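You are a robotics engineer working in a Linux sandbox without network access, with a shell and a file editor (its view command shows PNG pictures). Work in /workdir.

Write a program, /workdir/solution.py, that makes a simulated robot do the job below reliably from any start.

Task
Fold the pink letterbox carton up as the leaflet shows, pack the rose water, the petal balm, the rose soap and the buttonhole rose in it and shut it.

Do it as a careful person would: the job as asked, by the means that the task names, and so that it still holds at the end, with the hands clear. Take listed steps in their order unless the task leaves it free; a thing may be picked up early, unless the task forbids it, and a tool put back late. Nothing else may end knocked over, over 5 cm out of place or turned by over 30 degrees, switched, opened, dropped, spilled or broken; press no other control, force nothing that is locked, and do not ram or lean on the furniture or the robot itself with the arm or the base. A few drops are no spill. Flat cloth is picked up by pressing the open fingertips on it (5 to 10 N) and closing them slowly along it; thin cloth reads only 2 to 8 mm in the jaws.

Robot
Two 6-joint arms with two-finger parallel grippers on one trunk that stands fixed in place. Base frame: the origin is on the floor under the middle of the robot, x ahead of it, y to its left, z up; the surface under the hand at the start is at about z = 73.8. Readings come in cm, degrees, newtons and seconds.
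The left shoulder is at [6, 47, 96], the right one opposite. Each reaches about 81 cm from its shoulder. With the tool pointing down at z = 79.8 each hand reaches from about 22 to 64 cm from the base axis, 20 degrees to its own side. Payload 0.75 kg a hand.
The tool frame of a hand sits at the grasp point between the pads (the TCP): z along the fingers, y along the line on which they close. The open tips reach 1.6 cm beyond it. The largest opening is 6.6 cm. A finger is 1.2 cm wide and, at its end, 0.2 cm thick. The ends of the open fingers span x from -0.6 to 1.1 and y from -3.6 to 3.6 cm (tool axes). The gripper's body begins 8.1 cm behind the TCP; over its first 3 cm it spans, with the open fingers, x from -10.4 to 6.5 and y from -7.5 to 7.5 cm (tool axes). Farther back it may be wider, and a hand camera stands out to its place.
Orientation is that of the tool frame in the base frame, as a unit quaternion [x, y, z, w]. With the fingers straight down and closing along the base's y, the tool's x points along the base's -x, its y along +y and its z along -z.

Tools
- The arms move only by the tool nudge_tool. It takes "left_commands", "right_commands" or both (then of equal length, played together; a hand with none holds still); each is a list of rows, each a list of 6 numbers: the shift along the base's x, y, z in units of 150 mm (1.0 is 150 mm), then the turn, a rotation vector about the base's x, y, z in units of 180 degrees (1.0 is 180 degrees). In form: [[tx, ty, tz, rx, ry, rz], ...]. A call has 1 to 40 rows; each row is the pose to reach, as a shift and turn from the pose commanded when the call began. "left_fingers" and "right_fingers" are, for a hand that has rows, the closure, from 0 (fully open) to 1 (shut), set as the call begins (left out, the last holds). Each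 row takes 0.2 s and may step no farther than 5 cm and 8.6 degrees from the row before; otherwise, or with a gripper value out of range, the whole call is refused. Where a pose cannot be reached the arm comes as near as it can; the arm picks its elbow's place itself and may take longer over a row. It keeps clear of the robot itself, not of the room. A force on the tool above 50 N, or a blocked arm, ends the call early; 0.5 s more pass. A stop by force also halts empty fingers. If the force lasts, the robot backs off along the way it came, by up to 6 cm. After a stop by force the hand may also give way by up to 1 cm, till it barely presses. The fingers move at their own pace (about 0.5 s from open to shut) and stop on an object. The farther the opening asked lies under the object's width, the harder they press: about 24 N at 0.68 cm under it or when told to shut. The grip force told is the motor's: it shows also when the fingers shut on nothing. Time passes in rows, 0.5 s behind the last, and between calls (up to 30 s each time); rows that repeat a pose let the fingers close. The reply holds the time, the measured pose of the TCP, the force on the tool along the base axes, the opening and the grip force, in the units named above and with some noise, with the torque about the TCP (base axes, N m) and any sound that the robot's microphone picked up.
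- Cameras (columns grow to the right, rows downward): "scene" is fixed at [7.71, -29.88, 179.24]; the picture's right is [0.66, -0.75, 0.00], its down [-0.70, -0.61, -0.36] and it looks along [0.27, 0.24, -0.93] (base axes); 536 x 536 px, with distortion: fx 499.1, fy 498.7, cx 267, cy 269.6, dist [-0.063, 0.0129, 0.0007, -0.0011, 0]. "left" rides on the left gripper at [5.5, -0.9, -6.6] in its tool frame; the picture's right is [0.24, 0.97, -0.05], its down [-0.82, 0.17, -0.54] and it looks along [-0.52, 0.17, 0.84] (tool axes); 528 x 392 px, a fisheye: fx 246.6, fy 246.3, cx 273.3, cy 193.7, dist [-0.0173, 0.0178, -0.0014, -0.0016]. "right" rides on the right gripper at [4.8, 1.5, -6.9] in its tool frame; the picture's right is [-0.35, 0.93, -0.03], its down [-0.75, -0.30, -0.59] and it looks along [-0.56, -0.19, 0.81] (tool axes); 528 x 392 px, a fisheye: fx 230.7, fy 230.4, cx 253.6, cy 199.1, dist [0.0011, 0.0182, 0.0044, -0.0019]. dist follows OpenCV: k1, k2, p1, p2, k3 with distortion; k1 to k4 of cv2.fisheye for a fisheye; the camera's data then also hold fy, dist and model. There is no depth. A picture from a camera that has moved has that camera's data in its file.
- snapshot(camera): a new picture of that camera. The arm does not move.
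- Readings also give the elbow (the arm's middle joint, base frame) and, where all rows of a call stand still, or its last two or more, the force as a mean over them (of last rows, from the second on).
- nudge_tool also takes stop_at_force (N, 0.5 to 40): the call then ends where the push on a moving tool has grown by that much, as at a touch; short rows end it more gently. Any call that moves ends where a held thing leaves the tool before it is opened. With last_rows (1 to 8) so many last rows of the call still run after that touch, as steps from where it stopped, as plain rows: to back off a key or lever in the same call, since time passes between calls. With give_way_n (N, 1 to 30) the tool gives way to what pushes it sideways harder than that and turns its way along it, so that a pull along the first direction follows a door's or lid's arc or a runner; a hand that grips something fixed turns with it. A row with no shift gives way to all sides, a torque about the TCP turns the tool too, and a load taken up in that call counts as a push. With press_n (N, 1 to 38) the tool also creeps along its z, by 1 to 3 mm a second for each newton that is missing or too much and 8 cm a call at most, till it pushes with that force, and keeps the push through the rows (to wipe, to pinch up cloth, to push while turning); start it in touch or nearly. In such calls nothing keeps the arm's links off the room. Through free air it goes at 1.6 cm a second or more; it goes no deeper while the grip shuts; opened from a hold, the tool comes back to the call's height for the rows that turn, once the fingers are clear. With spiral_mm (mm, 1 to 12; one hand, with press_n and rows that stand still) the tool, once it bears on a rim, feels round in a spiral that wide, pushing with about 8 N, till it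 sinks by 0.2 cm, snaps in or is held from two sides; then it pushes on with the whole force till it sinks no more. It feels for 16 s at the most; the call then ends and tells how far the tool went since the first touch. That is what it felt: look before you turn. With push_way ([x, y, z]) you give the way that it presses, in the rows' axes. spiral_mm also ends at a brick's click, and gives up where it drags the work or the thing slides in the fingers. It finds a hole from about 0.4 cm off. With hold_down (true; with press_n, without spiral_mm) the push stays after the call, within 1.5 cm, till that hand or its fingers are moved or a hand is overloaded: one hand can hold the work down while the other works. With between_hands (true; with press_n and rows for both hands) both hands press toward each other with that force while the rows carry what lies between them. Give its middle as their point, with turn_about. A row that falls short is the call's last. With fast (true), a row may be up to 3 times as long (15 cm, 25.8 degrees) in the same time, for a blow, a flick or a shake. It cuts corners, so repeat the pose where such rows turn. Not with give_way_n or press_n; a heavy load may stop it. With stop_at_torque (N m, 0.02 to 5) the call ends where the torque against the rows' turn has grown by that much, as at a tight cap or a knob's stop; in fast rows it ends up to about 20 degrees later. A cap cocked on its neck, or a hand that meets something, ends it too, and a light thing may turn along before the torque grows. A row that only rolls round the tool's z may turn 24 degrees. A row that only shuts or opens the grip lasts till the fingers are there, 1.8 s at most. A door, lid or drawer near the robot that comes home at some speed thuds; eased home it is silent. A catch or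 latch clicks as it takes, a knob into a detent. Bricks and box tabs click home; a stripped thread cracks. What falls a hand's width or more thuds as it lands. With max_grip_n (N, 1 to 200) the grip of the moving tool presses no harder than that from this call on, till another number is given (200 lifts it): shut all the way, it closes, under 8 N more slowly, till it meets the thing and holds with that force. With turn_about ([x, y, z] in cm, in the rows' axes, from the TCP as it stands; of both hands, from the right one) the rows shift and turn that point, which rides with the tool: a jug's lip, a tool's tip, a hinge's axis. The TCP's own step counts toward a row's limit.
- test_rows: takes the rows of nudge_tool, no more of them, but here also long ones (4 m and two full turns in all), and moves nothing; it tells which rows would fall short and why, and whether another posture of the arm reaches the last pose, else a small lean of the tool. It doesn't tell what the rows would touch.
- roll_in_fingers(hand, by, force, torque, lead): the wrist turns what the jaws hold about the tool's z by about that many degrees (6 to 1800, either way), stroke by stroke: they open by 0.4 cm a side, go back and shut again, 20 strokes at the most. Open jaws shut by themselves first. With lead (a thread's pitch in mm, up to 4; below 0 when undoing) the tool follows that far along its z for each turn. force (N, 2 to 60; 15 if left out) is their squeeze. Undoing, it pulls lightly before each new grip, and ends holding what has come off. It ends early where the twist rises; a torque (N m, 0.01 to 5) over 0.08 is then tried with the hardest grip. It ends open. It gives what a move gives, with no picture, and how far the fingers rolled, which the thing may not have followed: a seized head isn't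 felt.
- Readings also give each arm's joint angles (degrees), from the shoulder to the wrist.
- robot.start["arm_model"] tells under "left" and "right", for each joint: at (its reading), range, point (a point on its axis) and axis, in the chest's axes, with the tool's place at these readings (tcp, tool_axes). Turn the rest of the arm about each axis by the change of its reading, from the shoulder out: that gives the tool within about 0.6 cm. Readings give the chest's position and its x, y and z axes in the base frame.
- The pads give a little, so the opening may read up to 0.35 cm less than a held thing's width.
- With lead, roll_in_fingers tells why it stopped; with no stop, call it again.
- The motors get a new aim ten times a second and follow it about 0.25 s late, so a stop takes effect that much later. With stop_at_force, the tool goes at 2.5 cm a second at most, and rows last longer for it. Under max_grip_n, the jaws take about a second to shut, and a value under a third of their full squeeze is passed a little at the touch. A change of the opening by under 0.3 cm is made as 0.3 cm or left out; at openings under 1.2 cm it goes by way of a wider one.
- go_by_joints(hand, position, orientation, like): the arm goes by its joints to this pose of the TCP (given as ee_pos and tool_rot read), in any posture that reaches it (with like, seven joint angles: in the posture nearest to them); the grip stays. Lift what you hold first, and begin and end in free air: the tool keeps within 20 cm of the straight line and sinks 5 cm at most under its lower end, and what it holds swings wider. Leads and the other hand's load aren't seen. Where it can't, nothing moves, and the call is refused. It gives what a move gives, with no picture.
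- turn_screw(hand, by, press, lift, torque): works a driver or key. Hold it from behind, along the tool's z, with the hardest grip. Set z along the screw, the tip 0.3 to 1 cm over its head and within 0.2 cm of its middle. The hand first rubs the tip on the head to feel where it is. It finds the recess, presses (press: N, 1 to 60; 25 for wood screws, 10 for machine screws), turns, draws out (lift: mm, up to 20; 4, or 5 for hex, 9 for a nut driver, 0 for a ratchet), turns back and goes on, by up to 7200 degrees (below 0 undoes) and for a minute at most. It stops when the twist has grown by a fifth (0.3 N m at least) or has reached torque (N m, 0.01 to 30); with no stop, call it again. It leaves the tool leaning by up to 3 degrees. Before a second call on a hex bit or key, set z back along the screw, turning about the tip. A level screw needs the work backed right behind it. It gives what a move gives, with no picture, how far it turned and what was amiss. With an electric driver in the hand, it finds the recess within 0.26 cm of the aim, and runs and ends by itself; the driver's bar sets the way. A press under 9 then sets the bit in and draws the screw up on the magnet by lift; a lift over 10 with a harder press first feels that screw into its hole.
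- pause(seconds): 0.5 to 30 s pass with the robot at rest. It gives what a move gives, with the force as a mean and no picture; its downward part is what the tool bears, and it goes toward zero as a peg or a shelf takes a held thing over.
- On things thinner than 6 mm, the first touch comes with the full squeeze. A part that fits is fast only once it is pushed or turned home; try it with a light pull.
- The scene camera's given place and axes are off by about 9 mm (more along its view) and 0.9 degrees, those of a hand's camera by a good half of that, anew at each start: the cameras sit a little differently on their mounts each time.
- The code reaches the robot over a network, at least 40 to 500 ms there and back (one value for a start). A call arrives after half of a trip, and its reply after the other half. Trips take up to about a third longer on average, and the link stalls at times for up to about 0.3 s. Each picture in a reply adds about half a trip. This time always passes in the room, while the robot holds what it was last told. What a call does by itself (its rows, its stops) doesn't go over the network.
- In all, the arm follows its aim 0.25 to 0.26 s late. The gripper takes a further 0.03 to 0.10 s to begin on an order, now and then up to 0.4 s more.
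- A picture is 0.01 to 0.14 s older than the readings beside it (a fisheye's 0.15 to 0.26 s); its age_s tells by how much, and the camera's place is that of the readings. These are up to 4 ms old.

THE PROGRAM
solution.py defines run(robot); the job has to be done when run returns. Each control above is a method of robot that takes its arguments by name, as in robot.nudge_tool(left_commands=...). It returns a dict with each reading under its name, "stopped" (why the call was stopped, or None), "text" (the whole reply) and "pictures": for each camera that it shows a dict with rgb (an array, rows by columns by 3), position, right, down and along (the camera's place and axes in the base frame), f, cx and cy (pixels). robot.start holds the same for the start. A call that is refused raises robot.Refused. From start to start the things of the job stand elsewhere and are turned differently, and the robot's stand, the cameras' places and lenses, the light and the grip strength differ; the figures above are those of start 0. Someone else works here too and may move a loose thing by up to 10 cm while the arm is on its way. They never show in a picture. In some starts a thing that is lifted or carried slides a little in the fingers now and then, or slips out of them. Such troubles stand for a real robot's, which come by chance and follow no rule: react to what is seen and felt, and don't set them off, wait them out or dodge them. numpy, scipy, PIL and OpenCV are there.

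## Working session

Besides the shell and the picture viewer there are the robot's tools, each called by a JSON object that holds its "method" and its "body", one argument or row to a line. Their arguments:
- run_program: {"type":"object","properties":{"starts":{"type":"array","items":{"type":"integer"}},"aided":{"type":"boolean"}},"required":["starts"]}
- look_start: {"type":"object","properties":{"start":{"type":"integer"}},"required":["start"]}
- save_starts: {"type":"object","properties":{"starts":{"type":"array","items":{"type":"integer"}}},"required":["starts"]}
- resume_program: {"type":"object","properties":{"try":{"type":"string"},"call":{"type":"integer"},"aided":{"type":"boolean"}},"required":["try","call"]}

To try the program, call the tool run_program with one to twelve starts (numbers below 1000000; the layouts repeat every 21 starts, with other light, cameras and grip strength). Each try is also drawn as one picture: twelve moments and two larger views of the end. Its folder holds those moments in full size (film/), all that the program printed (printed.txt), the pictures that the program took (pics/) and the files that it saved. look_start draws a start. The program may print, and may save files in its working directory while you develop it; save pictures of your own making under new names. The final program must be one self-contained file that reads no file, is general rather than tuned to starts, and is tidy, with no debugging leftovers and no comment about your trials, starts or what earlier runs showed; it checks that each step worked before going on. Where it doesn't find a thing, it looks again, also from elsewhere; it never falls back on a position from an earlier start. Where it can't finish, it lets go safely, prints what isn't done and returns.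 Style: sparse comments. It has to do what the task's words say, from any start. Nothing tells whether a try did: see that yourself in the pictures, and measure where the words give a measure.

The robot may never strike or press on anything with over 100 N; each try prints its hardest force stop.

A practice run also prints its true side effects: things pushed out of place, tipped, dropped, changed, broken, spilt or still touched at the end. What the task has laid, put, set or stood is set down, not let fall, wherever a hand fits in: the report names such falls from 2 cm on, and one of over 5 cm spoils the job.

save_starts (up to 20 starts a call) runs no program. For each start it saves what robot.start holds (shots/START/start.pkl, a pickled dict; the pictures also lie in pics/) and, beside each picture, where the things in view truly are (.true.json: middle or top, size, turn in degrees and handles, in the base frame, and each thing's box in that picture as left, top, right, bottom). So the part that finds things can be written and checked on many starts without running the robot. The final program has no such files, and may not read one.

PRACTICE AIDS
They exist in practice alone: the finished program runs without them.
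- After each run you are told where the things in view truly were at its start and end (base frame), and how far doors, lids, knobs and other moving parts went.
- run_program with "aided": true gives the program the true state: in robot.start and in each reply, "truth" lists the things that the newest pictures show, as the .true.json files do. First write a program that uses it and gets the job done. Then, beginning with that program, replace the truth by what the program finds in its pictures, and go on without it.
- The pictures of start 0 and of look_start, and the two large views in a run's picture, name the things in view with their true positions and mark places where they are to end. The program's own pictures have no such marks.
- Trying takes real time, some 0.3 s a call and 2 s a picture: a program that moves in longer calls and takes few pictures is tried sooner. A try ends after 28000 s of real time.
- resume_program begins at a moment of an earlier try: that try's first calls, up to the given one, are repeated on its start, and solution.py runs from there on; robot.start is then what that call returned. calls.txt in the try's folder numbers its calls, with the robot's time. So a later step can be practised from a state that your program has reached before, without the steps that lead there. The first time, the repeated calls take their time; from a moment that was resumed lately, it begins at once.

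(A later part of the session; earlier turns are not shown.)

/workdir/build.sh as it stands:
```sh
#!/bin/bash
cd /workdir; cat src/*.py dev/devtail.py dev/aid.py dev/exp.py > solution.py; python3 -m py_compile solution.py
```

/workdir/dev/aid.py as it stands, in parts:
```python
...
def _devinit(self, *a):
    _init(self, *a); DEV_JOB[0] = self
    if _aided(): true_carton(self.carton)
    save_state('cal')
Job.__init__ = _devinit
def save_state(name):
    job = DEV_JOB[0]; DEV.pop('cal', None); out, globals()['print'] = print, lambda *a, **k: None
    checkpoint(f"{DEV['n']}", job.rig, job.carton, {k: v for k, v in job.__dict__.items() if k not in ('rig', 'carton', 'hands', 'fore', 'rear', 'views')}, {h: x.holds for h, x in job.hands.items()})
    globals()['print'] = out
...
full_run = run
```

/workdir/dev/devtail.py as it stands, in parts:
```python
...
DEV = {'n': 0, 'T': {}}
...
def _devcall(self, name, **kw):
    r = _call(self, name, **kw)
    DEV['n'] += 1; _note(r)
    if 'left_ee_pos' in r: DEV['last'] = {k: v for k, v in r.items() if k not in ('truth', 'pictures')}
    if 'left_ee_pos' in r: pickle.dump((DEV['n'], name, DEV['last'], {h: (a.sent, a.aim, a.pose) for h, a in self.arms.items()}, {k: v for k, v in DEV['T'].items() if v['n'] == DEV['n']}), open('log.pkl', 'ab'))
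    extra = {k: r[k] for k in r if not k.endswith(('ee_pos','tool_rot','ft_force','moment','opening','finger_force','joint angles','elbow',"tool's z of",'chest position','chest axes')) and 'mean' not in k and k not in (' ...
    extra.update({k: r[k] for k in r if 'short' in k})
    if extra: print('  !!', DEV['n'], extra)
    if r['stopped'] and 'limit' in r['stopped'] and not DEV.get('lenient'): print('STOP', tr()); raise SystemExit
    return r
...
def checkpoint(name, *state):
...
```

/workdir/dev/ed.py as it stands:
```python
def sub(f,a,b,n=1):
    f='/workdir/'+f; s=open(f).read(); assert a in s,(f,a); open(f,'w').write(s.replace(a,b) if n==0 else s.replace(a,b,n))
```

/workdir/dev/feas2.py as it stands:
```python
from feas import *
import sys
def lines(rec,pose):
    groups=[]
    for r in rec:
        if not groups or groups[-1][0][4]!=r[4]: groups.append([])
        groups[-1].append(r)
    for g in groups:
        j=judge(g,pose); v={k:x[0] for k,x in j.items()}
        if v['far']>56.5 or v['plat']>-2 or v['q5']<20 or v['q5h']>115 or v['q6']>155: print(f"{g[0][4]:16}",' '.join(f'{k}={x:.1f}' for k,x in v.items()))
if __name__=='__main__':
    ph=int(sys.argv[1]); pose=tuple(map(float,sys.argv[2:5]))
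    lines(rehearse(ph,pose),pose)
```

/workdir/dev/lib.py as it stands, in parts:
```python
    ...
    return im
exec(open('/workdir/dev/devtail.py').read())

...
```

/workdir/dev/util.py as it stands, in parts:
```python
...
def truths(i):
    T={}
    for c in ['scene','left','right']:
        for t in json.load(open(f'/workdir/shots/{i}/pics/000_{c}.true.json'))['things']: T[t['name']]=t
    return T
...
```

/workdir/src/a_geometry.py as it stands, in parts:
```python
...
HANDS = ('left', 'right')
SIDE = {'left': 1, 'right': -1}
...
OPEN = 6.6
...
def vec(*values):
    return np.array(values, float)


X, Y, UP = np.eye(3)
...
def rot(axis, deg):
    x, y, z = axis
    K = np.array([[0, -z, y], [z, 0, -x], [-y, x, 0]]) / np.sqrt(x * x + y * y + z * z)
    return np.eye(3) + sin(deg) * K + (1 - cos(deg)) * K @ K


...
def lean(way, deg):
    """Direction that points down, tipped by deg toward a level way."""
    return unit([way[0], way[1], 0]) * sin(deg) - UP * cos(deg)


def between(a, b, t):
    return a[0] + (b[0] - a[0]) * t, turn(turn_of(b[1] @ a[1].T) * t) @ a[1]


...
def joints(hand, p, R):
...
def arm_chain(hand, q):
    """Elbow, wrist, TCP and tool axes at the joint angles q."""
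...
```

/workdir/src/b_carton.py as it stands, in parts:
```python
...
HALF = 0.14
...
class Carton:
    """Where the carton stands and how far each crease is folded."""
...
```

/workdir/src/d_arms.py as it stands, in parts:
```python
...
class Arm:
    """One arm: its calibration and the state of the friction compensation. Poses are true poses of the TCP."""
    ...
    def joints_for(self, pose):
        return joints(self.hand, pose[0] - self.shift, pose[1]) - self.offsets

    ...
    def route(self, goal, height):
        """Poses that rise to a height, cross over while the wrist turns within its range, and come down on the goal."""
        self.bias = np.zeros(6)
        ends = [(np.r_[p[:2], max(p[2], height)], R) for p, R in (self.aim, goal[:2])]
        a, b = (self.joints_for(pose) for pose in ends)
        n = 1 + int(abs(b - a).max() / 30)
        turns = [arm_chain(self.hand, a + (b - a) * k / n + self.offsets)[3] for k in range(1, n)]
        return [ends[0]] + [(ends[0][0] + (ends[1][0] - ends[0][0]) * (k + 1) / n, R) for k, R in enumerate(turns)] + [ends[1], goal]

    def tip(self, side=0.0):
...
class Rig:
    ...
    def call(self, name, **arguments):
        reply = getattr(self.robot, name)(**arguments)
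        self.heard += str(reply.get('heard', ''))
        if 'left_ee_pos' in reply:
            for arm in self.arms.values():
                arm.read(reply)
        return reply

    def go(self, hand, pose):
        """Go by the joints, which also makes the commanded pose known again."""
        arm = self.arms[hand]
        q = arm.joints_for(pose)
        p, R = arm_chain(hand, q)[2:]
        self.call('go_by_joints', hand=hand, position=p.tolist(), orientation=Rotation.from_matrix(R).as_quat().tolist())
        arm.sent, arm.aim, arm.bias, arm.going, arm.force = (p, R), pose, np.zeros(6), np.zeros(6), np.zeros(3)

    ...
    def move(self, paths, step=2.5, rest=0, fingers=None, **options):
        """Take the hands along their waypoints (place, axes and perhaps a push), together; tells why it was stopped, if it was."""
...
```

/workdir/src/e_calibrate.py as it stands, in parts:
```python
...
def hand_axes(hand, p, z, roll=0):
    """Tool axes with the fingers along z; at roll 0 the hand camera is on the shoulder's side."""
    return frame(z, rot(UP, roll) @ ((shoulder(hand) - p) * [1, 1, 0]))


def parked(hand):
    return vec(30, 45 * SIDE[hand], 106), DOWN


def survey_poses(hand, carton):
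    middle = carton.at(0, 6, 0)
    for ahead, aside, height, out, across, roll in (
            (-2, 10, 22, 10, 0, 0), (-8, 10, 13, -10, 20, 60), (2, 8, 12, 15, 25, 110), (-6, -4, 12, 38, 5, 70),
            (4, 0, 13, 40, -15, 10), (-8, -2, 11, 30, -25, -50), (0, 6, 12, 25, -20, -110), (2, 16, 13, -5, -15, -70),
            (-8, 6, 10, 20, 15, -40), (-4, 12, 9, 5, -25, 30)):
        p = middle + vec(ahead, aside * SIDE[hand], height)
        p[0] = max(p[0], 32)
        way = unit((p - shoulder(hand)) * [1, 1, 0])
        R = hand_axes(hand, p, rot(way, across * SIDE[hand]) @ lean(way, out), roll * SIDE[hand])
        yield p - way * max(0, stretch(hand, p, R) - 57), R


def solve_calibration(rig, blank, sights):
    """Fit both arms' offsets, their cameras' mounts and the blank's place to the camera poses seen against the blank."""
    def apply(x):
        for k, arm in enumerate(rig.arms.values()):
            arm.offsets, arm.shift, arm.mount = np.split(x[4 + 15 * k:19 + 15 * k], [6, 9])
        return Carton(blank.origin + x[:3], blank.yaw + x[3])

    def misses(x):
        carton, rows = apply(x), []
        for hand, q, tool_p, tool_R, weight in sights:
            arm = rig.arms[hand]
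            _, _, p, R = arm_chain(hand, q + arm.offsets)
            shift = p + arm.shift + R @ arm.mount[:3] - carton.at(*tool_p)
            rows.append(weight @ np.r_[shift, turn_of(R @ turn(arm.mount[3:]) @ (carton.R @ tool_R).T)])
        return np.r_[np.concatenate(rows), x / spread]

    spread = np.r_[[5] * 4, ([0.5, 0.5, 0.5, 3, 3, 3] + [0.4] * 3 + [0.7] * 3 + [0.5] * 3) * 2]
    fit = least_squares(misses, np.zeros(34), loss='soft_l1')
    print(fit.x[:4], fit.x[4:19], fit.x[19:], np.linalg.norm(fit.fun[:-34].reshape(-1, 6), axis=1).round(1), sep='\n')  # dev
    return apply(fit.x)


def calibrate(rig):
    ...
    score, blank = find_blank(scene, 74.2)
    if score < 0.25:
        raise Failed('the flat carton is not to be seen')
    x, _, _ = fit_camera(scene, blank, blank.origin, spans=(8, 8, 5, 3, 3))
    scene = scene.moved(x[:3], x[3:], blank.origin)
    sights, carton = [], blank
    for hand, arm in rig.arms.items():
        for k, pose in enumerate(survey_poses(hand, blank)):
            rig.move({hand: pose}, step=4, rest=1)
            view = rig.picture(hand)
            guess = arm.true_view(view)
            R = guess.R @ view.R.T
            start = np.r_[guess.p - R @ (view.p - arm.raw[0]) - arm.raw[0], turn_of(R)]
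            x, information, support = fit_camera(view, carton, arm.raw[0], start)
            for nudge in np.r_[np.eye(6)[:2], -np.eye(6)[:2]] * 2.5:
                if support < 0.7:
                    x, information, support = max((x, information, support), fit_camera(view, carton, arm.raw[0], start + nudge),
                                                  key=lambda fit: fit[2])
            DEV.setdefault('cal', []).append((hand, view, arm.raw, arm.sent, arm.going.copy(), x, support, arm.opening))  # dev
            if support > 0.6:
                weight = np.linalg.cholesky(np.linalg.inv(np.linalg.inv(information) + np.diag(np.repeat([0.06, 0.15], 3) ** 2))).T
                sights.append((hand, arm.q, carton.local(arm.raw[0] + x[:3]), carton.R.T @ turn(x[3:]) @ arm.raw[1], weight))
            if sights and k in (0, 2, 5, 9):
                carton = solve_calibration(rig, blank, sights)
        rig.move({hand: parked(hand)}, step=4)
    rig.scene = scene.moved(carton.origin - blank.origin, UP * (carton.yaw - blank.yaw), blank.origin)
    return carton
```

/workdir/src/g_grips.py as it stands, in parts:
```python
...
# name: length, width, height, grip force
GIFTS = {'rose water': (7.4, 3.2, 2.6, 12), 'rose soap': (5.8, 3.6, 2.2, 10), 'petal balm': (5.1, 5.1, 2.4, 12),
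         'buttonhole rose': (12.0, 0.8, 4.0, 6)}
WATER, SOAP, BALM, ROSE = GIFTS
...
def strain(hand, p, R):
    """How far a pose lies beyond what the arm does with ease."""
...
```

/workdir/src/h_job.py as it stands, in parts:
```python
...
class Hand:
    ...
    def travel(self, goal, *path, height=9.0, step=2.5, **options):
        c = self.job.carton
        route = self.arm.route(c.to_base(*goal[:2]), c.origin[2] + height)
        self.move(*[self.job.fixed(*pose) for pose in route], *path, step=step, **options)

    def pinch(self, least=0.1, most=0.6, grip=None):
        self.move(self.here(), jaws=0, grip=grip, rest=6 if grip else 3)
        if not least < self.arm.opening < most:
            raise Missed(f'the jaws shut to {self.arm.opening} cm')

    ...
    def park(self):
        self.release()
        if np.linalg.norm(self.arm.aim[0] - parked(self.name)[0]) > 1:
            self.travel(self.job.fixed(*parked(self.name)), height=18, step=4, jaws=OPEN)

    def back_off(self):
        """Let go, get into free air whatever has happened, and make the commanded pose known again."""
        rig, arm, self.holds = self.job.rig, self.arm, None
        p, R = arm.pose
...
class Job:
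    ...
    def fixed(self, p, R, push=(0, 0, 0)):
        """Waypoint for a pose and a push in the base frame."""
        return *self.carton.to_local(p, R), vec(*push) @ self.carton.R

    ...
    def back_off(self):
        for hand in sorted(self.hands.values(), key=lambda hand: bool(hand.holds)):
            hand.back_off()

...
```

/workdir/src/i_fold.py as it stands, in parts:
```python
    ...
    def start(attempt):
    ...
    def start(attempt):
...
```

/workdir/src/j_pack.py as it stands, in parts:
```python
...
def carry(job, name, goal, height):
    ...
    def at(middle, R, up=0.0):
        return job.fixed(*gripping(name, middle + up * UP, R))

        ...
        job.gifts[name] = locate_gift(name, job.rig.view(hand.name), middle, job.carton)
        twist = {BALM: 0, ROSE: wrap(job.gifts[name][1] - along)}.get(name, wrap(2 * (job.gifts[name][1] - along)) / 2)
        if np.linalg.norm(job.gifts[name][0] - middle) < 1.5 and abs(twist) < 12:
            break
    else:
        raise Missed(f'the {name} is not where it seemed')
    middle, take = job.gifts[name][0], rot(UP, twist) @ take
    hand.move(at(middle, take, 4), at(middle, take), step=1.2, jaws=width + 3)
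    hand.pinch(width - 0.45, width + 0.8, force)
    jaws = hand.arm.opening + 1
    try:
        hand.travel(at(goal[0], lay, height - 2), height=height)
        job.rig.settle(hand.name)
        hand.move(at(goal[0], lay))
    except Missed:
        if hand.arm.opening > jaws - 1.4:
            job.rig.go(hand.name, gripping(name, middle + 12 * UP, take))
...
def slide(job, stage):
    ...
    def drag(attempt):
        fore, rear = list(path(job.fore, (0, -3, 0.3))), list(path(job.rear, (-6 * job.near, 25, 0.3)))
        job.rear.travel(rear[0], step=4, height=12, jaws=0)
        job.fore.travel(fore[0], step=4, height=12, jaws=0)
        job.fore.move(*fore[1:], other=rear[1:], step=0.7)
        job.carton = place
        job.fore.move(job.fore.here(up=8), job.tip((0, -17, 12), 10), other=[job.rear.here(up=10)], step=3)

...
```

```bash
cd /workdir/dev && python3 - <<'E'
from ed import sub
sub('src/d_arms.py','''        n = 1 + int(abs(b - a).max() / 30)
        turns = [arm_chain(self.hand, a + (b - a) * k / n + self.offsets)[3] for k in range(1, n)]
        return [ends[0]] + [(ends[0][0] + (ends[1][0] - ends[0][0]) * (k + 1) / n, R) for k, R in enumerate(turns)] + [ends[1], goal]
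''','''        poses = ends[:1]
        for t in np.linspace(0, 1, 2 + int(abs(b - a).max() / 24))[1:-1]:
            p, q = ends[0][0] + (ends[1][0] - ends[0][0]) * t, a + (b - a) * t
            for _ in range(4):
                R = arm_chain(self.hand, q + self.offsets)[3]
                q[:3] = (q[:3] + self.joints_for((p, R))[:3]) / 2
            poses.append((p, R))
        return poses + [ends[1], goal]
''')
sub('src/d_arms.py','''        self.call('go_by_joints', hand=hand, position=p.tolist(), orientation=Rotation.from_matrix(R).as_quat().tolist())
''','''        posture = np.insert(q * [-SIDE[hand], 1, 1, -SIDE[hand], 1, -SIDE[hand]], 2, 0)
        self.call('go_by_joints', hand=hand, position=p.tolist(), orientation=Rotation.from_matrix(R).as_quat().tolist(), like=posture.tolist())
''')
sub('src/e_calibrate.py','''    middle = carton.at(0, 6, 0)
''','''    middle = carton.at(0, 6, 0)
    middle[1] = SIDE[hand] * min(SIDE[hand] * middle[1], 6)
''')
sub('src/e_calibrate.py','''        R = hand_axes(hand, p, rot(way, across * SIDE[hand]) @ lean(way, out), roll * SIDE[hand])
''','''        choices = [hand_axes(hand, p, rot(way, across * SIDE[hand]) @ lean(way, out - less), roll * SIDE[hand]) for less in range(0, 50, 5)]
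        R = next((R for R in choices if joints(hand, p, R)[4] > 22), choices[-1])
''')
sub('src/e_calibrate.py','''            rig.move({hand: pose}, step=4, rest=1)
''','''            if rig.move({hand: arm.route(pose, 0)[1:]}, step=4):
                rig.go(hand, pose)
''')
sub('src/e_calibrate.py','''        rig.move({hand: parked(hand)}, step=4)
''','''        if rig.move({hand: arm.route(parked(hand), 0)}, step=4):
            rig.go(hand, parked(hand))
''')
sub('src/e_calibrate.py','''    print(fit.x[:4], fit.x[4:19], fit.x[19:], np.linalg.norm(fit.fun[:-34].reshape(-1, 6), axis=1).round(1), sep='\\n')  # dev''','''    DEV['calfit'] = fit.x, np.linalg.norm(fit.fun[:-34].reshape(-1, 6), axis=1)  # dev''')
sub('src/j_pack.py','hand.pinch(width - 0.45, width + 0.8, force)','hand.pinch(0.85 * width - 0.3, 1.1 * width + 0.4, force)')
sub('src/g_grips.py',"(7.4, 3.2, 2.6, 12), 'rose soap': (5.8, 3.6, 2.2, 10), 'petal balm': (5.1, 5.1, 2.4, 12)","(7.2, 3.2, 2.6, 12), 'rose soap': (5.6, 3.6, 2.2, 10), 'petal balm': (5.0, 5.0, 2.4, 12)")
sub('src/g_grips.py',"(12.0, 0.8","(11.6, 0.8")
sub('src/j_pack.py','other=rear[1:], step=0.7','other=rear[1:], step=1.3')
sub('src/h_job.py','''        if np.linalg.norm(self.arm.aim[0] - parked(self.name)[0]) > 1:
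            self.travel(self.job.fixed(*parked(self.name)), height=18, step=4, jaws=OPEN)''','''        try:
            if np.linalg.norm(self.arm.aim[0] - parked(self.name)[0]) > 1:
                self.travel(self.job.fixed(*parked(self.name)), height=18, step=4, jaws=OPEN)
        except Missed:
            self.back_off()
            self.job.rig.go(self.name, parked(self.name))''')
sub('dev/aid.py',"    save_state('cal')","    if 'calfit' in DEV: print('cal', len(DEV['calfit'][1]), np.sort(DEV['calfit'][1])[-3:].round(1), DEV.get('ref'))\n    save_state('cal')")
sub('dev/aid.py',"    checkpoint(f\"","    job.rig.scene.rgb = None\n    checkpoint(f\"")
sub('dev/devtail.py',"    if extra: print('  !!', DEV['n'], extra)","    if extra: print('  !!', DEV['n'], str(extra)[:150])")
E
python3 - <<'E'
from lib import *
for i in range(21):
    T=truths(i); t=T['pink letterbox carton']; c=Carton(vec(*t['centre'])-HALF*UP,t['yaw']); out=[]
    for h in HANDS:
        a=Arm(h,start(i)); a.aim=parked(h); Q=[]; S=[]
        for pose in [*survey_poses(h,c),parked(h)]:
            r=a.route(pose,0); a.aim=pose
            for u,v in zip(r,r[1:]):
                for t in (.33,.66,1): Q.append(joints(h,*between(u,v,t))); S.append(strain(h,*between(u,v,t)))
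        Q=np.array(Q); out.append((Q[:,4].min().round(),Q[:,4].max().round(),abs(Q[:,5]).max().round(),abs(Q[:,3]).max().round(),round(max(S),1)))
    print(i,np.array(out).ravel())
E
```

```text
0 [ 22.  90. 145.  43.   0.  27.  90. 158.  55.   0.]
1 [ 27.  90. 149.  54.   0.  38.  93. 130.  33.   0.]
2 [ 24.  90. 140.  42.   0.  23.  90. 149.  52.   0.]
3 [ 37.  92. 131.  34.   0.  22.  90. 158.  57.   0.]
4 [ 26.  90. 137.  42.   0.  23.  90. 139.  44.   0.]
5 [ 25.  90. 142.  48.   0.  39.  94. 130.  33.   0.]
6 [ 38.  93. 130.  33.   0.  23.  90. 146.  51.   0.]
7 [ 34.  93. 133.  36.   0.  23.  90. 148.  53.   0.]
8 [ 38.  93. 131.  33.   0.  23.  90. 148.  53.   0.]
9 [ 32.  93. 134.  37.   0.  27.  90. 149.  54.   0.]
10 [ 29.  90. 137.  40.   0.  22.  90. 149.  54.   0.]
11 [ 28.  91. 136.  40.   0.  27.  90. 140.  46.   0.]
12 [ 24.  90. 144.  49.   0.  23.  90. 141.  44.   0.]
13 [ 25.  90. 139.  43.   0.  25.  90. 143.  47.   0.]
14 [ 28.  90. 136.  40.   0.  23.  90. 147.  53.   0.]
15 [ 30.  92. 135.  39.   0.  23.  90. 147.  53.   0.]
16 [ 24.  90. 140.  43.   0.  23.  90. 148.  53.   0.]
17 [ 28.  90. 137.  39.   0.  27.  90. 150.  54.   0.]
18 [ 25.  90. 143.  47.   0.  24.  90. 144.  49.   0.]
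19 [ 25.  90. 139.  43.   0.  26.  90. 142.  47.   0.]
20 [ 24.  90. 144.  50.   0.  34.  93. 132.  36.   0.]
```

```bash
cd /workdir && cat > dev/exp.py <<'E'
def run(robot):
    full_run(robot)
E
./build.sh; cd dev; python3 feas2.py 1 42 4.5 180; python3 feas2.py 2 42 0 171; df -h /workdir | tail -1
```

```text
start:59         far=56.9 plat=-26.9 q5=54.0 q5h=64.3 q6=21.7 q2=56.6
start:61         far=56.3 plat=-14.0 q5=16.9 q5h=61.8 q6=84.2 q2=54.8
overfold:71      far=58.1 plat=-14.0 q5=34.4 q5h=77.7 q6=109.5 q2=59.5
overfold:72      far=58.0 plat=-14.0 q5=34.4 q5h=77.7 q6=88.7 q2=59.4
pry:21           far=55.1 plat=-1.7 q5=36.1 q5h=65.5 q6=116.1 q2=44.5
pry:22           far=49.2 plat=-1.7 q5=28.9 q5h=34.4 q6=84.2 q2=47.4
pry:24           far=36.7 plat=-1.7 q5=24.6 q5h=30.7 q6=39.2 q2=26.7
start:56         far=49.2 plat=-1.7 q5=24.8 q5h=34.4 q6=84.2 q2=47.4
start:59         far=35.1 plat=-0.5 q5=22.8 q5h=26.8 q6=28.0 q2=22.5
start:61         far=49.2 plat=-0.8 q5=28.8 q5h=70.7 q6=84.2 q2=47.4
overfold:68      far=44.6 plat=-0.8 q5=27.7 q5h=68.6 q6=57.3 q2=25.4
overfold:69      far=49.2 plat=-1.5 q5=26.2 q5h=34.4 q6=84.2 q2=47.4
sweep:96         far=42.8 plat=-3.2 q5=30.6 q5h=35.7 q6=160.7 q2=33.6
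sweep:97         far=42.8 plat=-3.8 q5=31.9 q5h=35.2 q6=156.4 q2=33.5
start:126        far=56.6 plat=-14.3 q5=39.7 q5h=92.6 q6=50.8 q2=49.7
sweep:95         far=42.0 plat=-1.3 q5=42.5 q5h=87.5 q6=17.3 q2=26.2
sweep:96         far=46.0 plat=-1.3 q5=29.0 q5h=37.1 q6=137.1 q2=38.1
roll:204         far=41.0 plat=-5.4 q5=21.3 q5h=57.8 q6=163.4 q2=13.0
roll:205         far=40.8 plat=-9.4 q5=42.1 q5h=56.6 q6=160.5 q2=12.3
/dev/vda        252G  2.4G   79G   3% /
```

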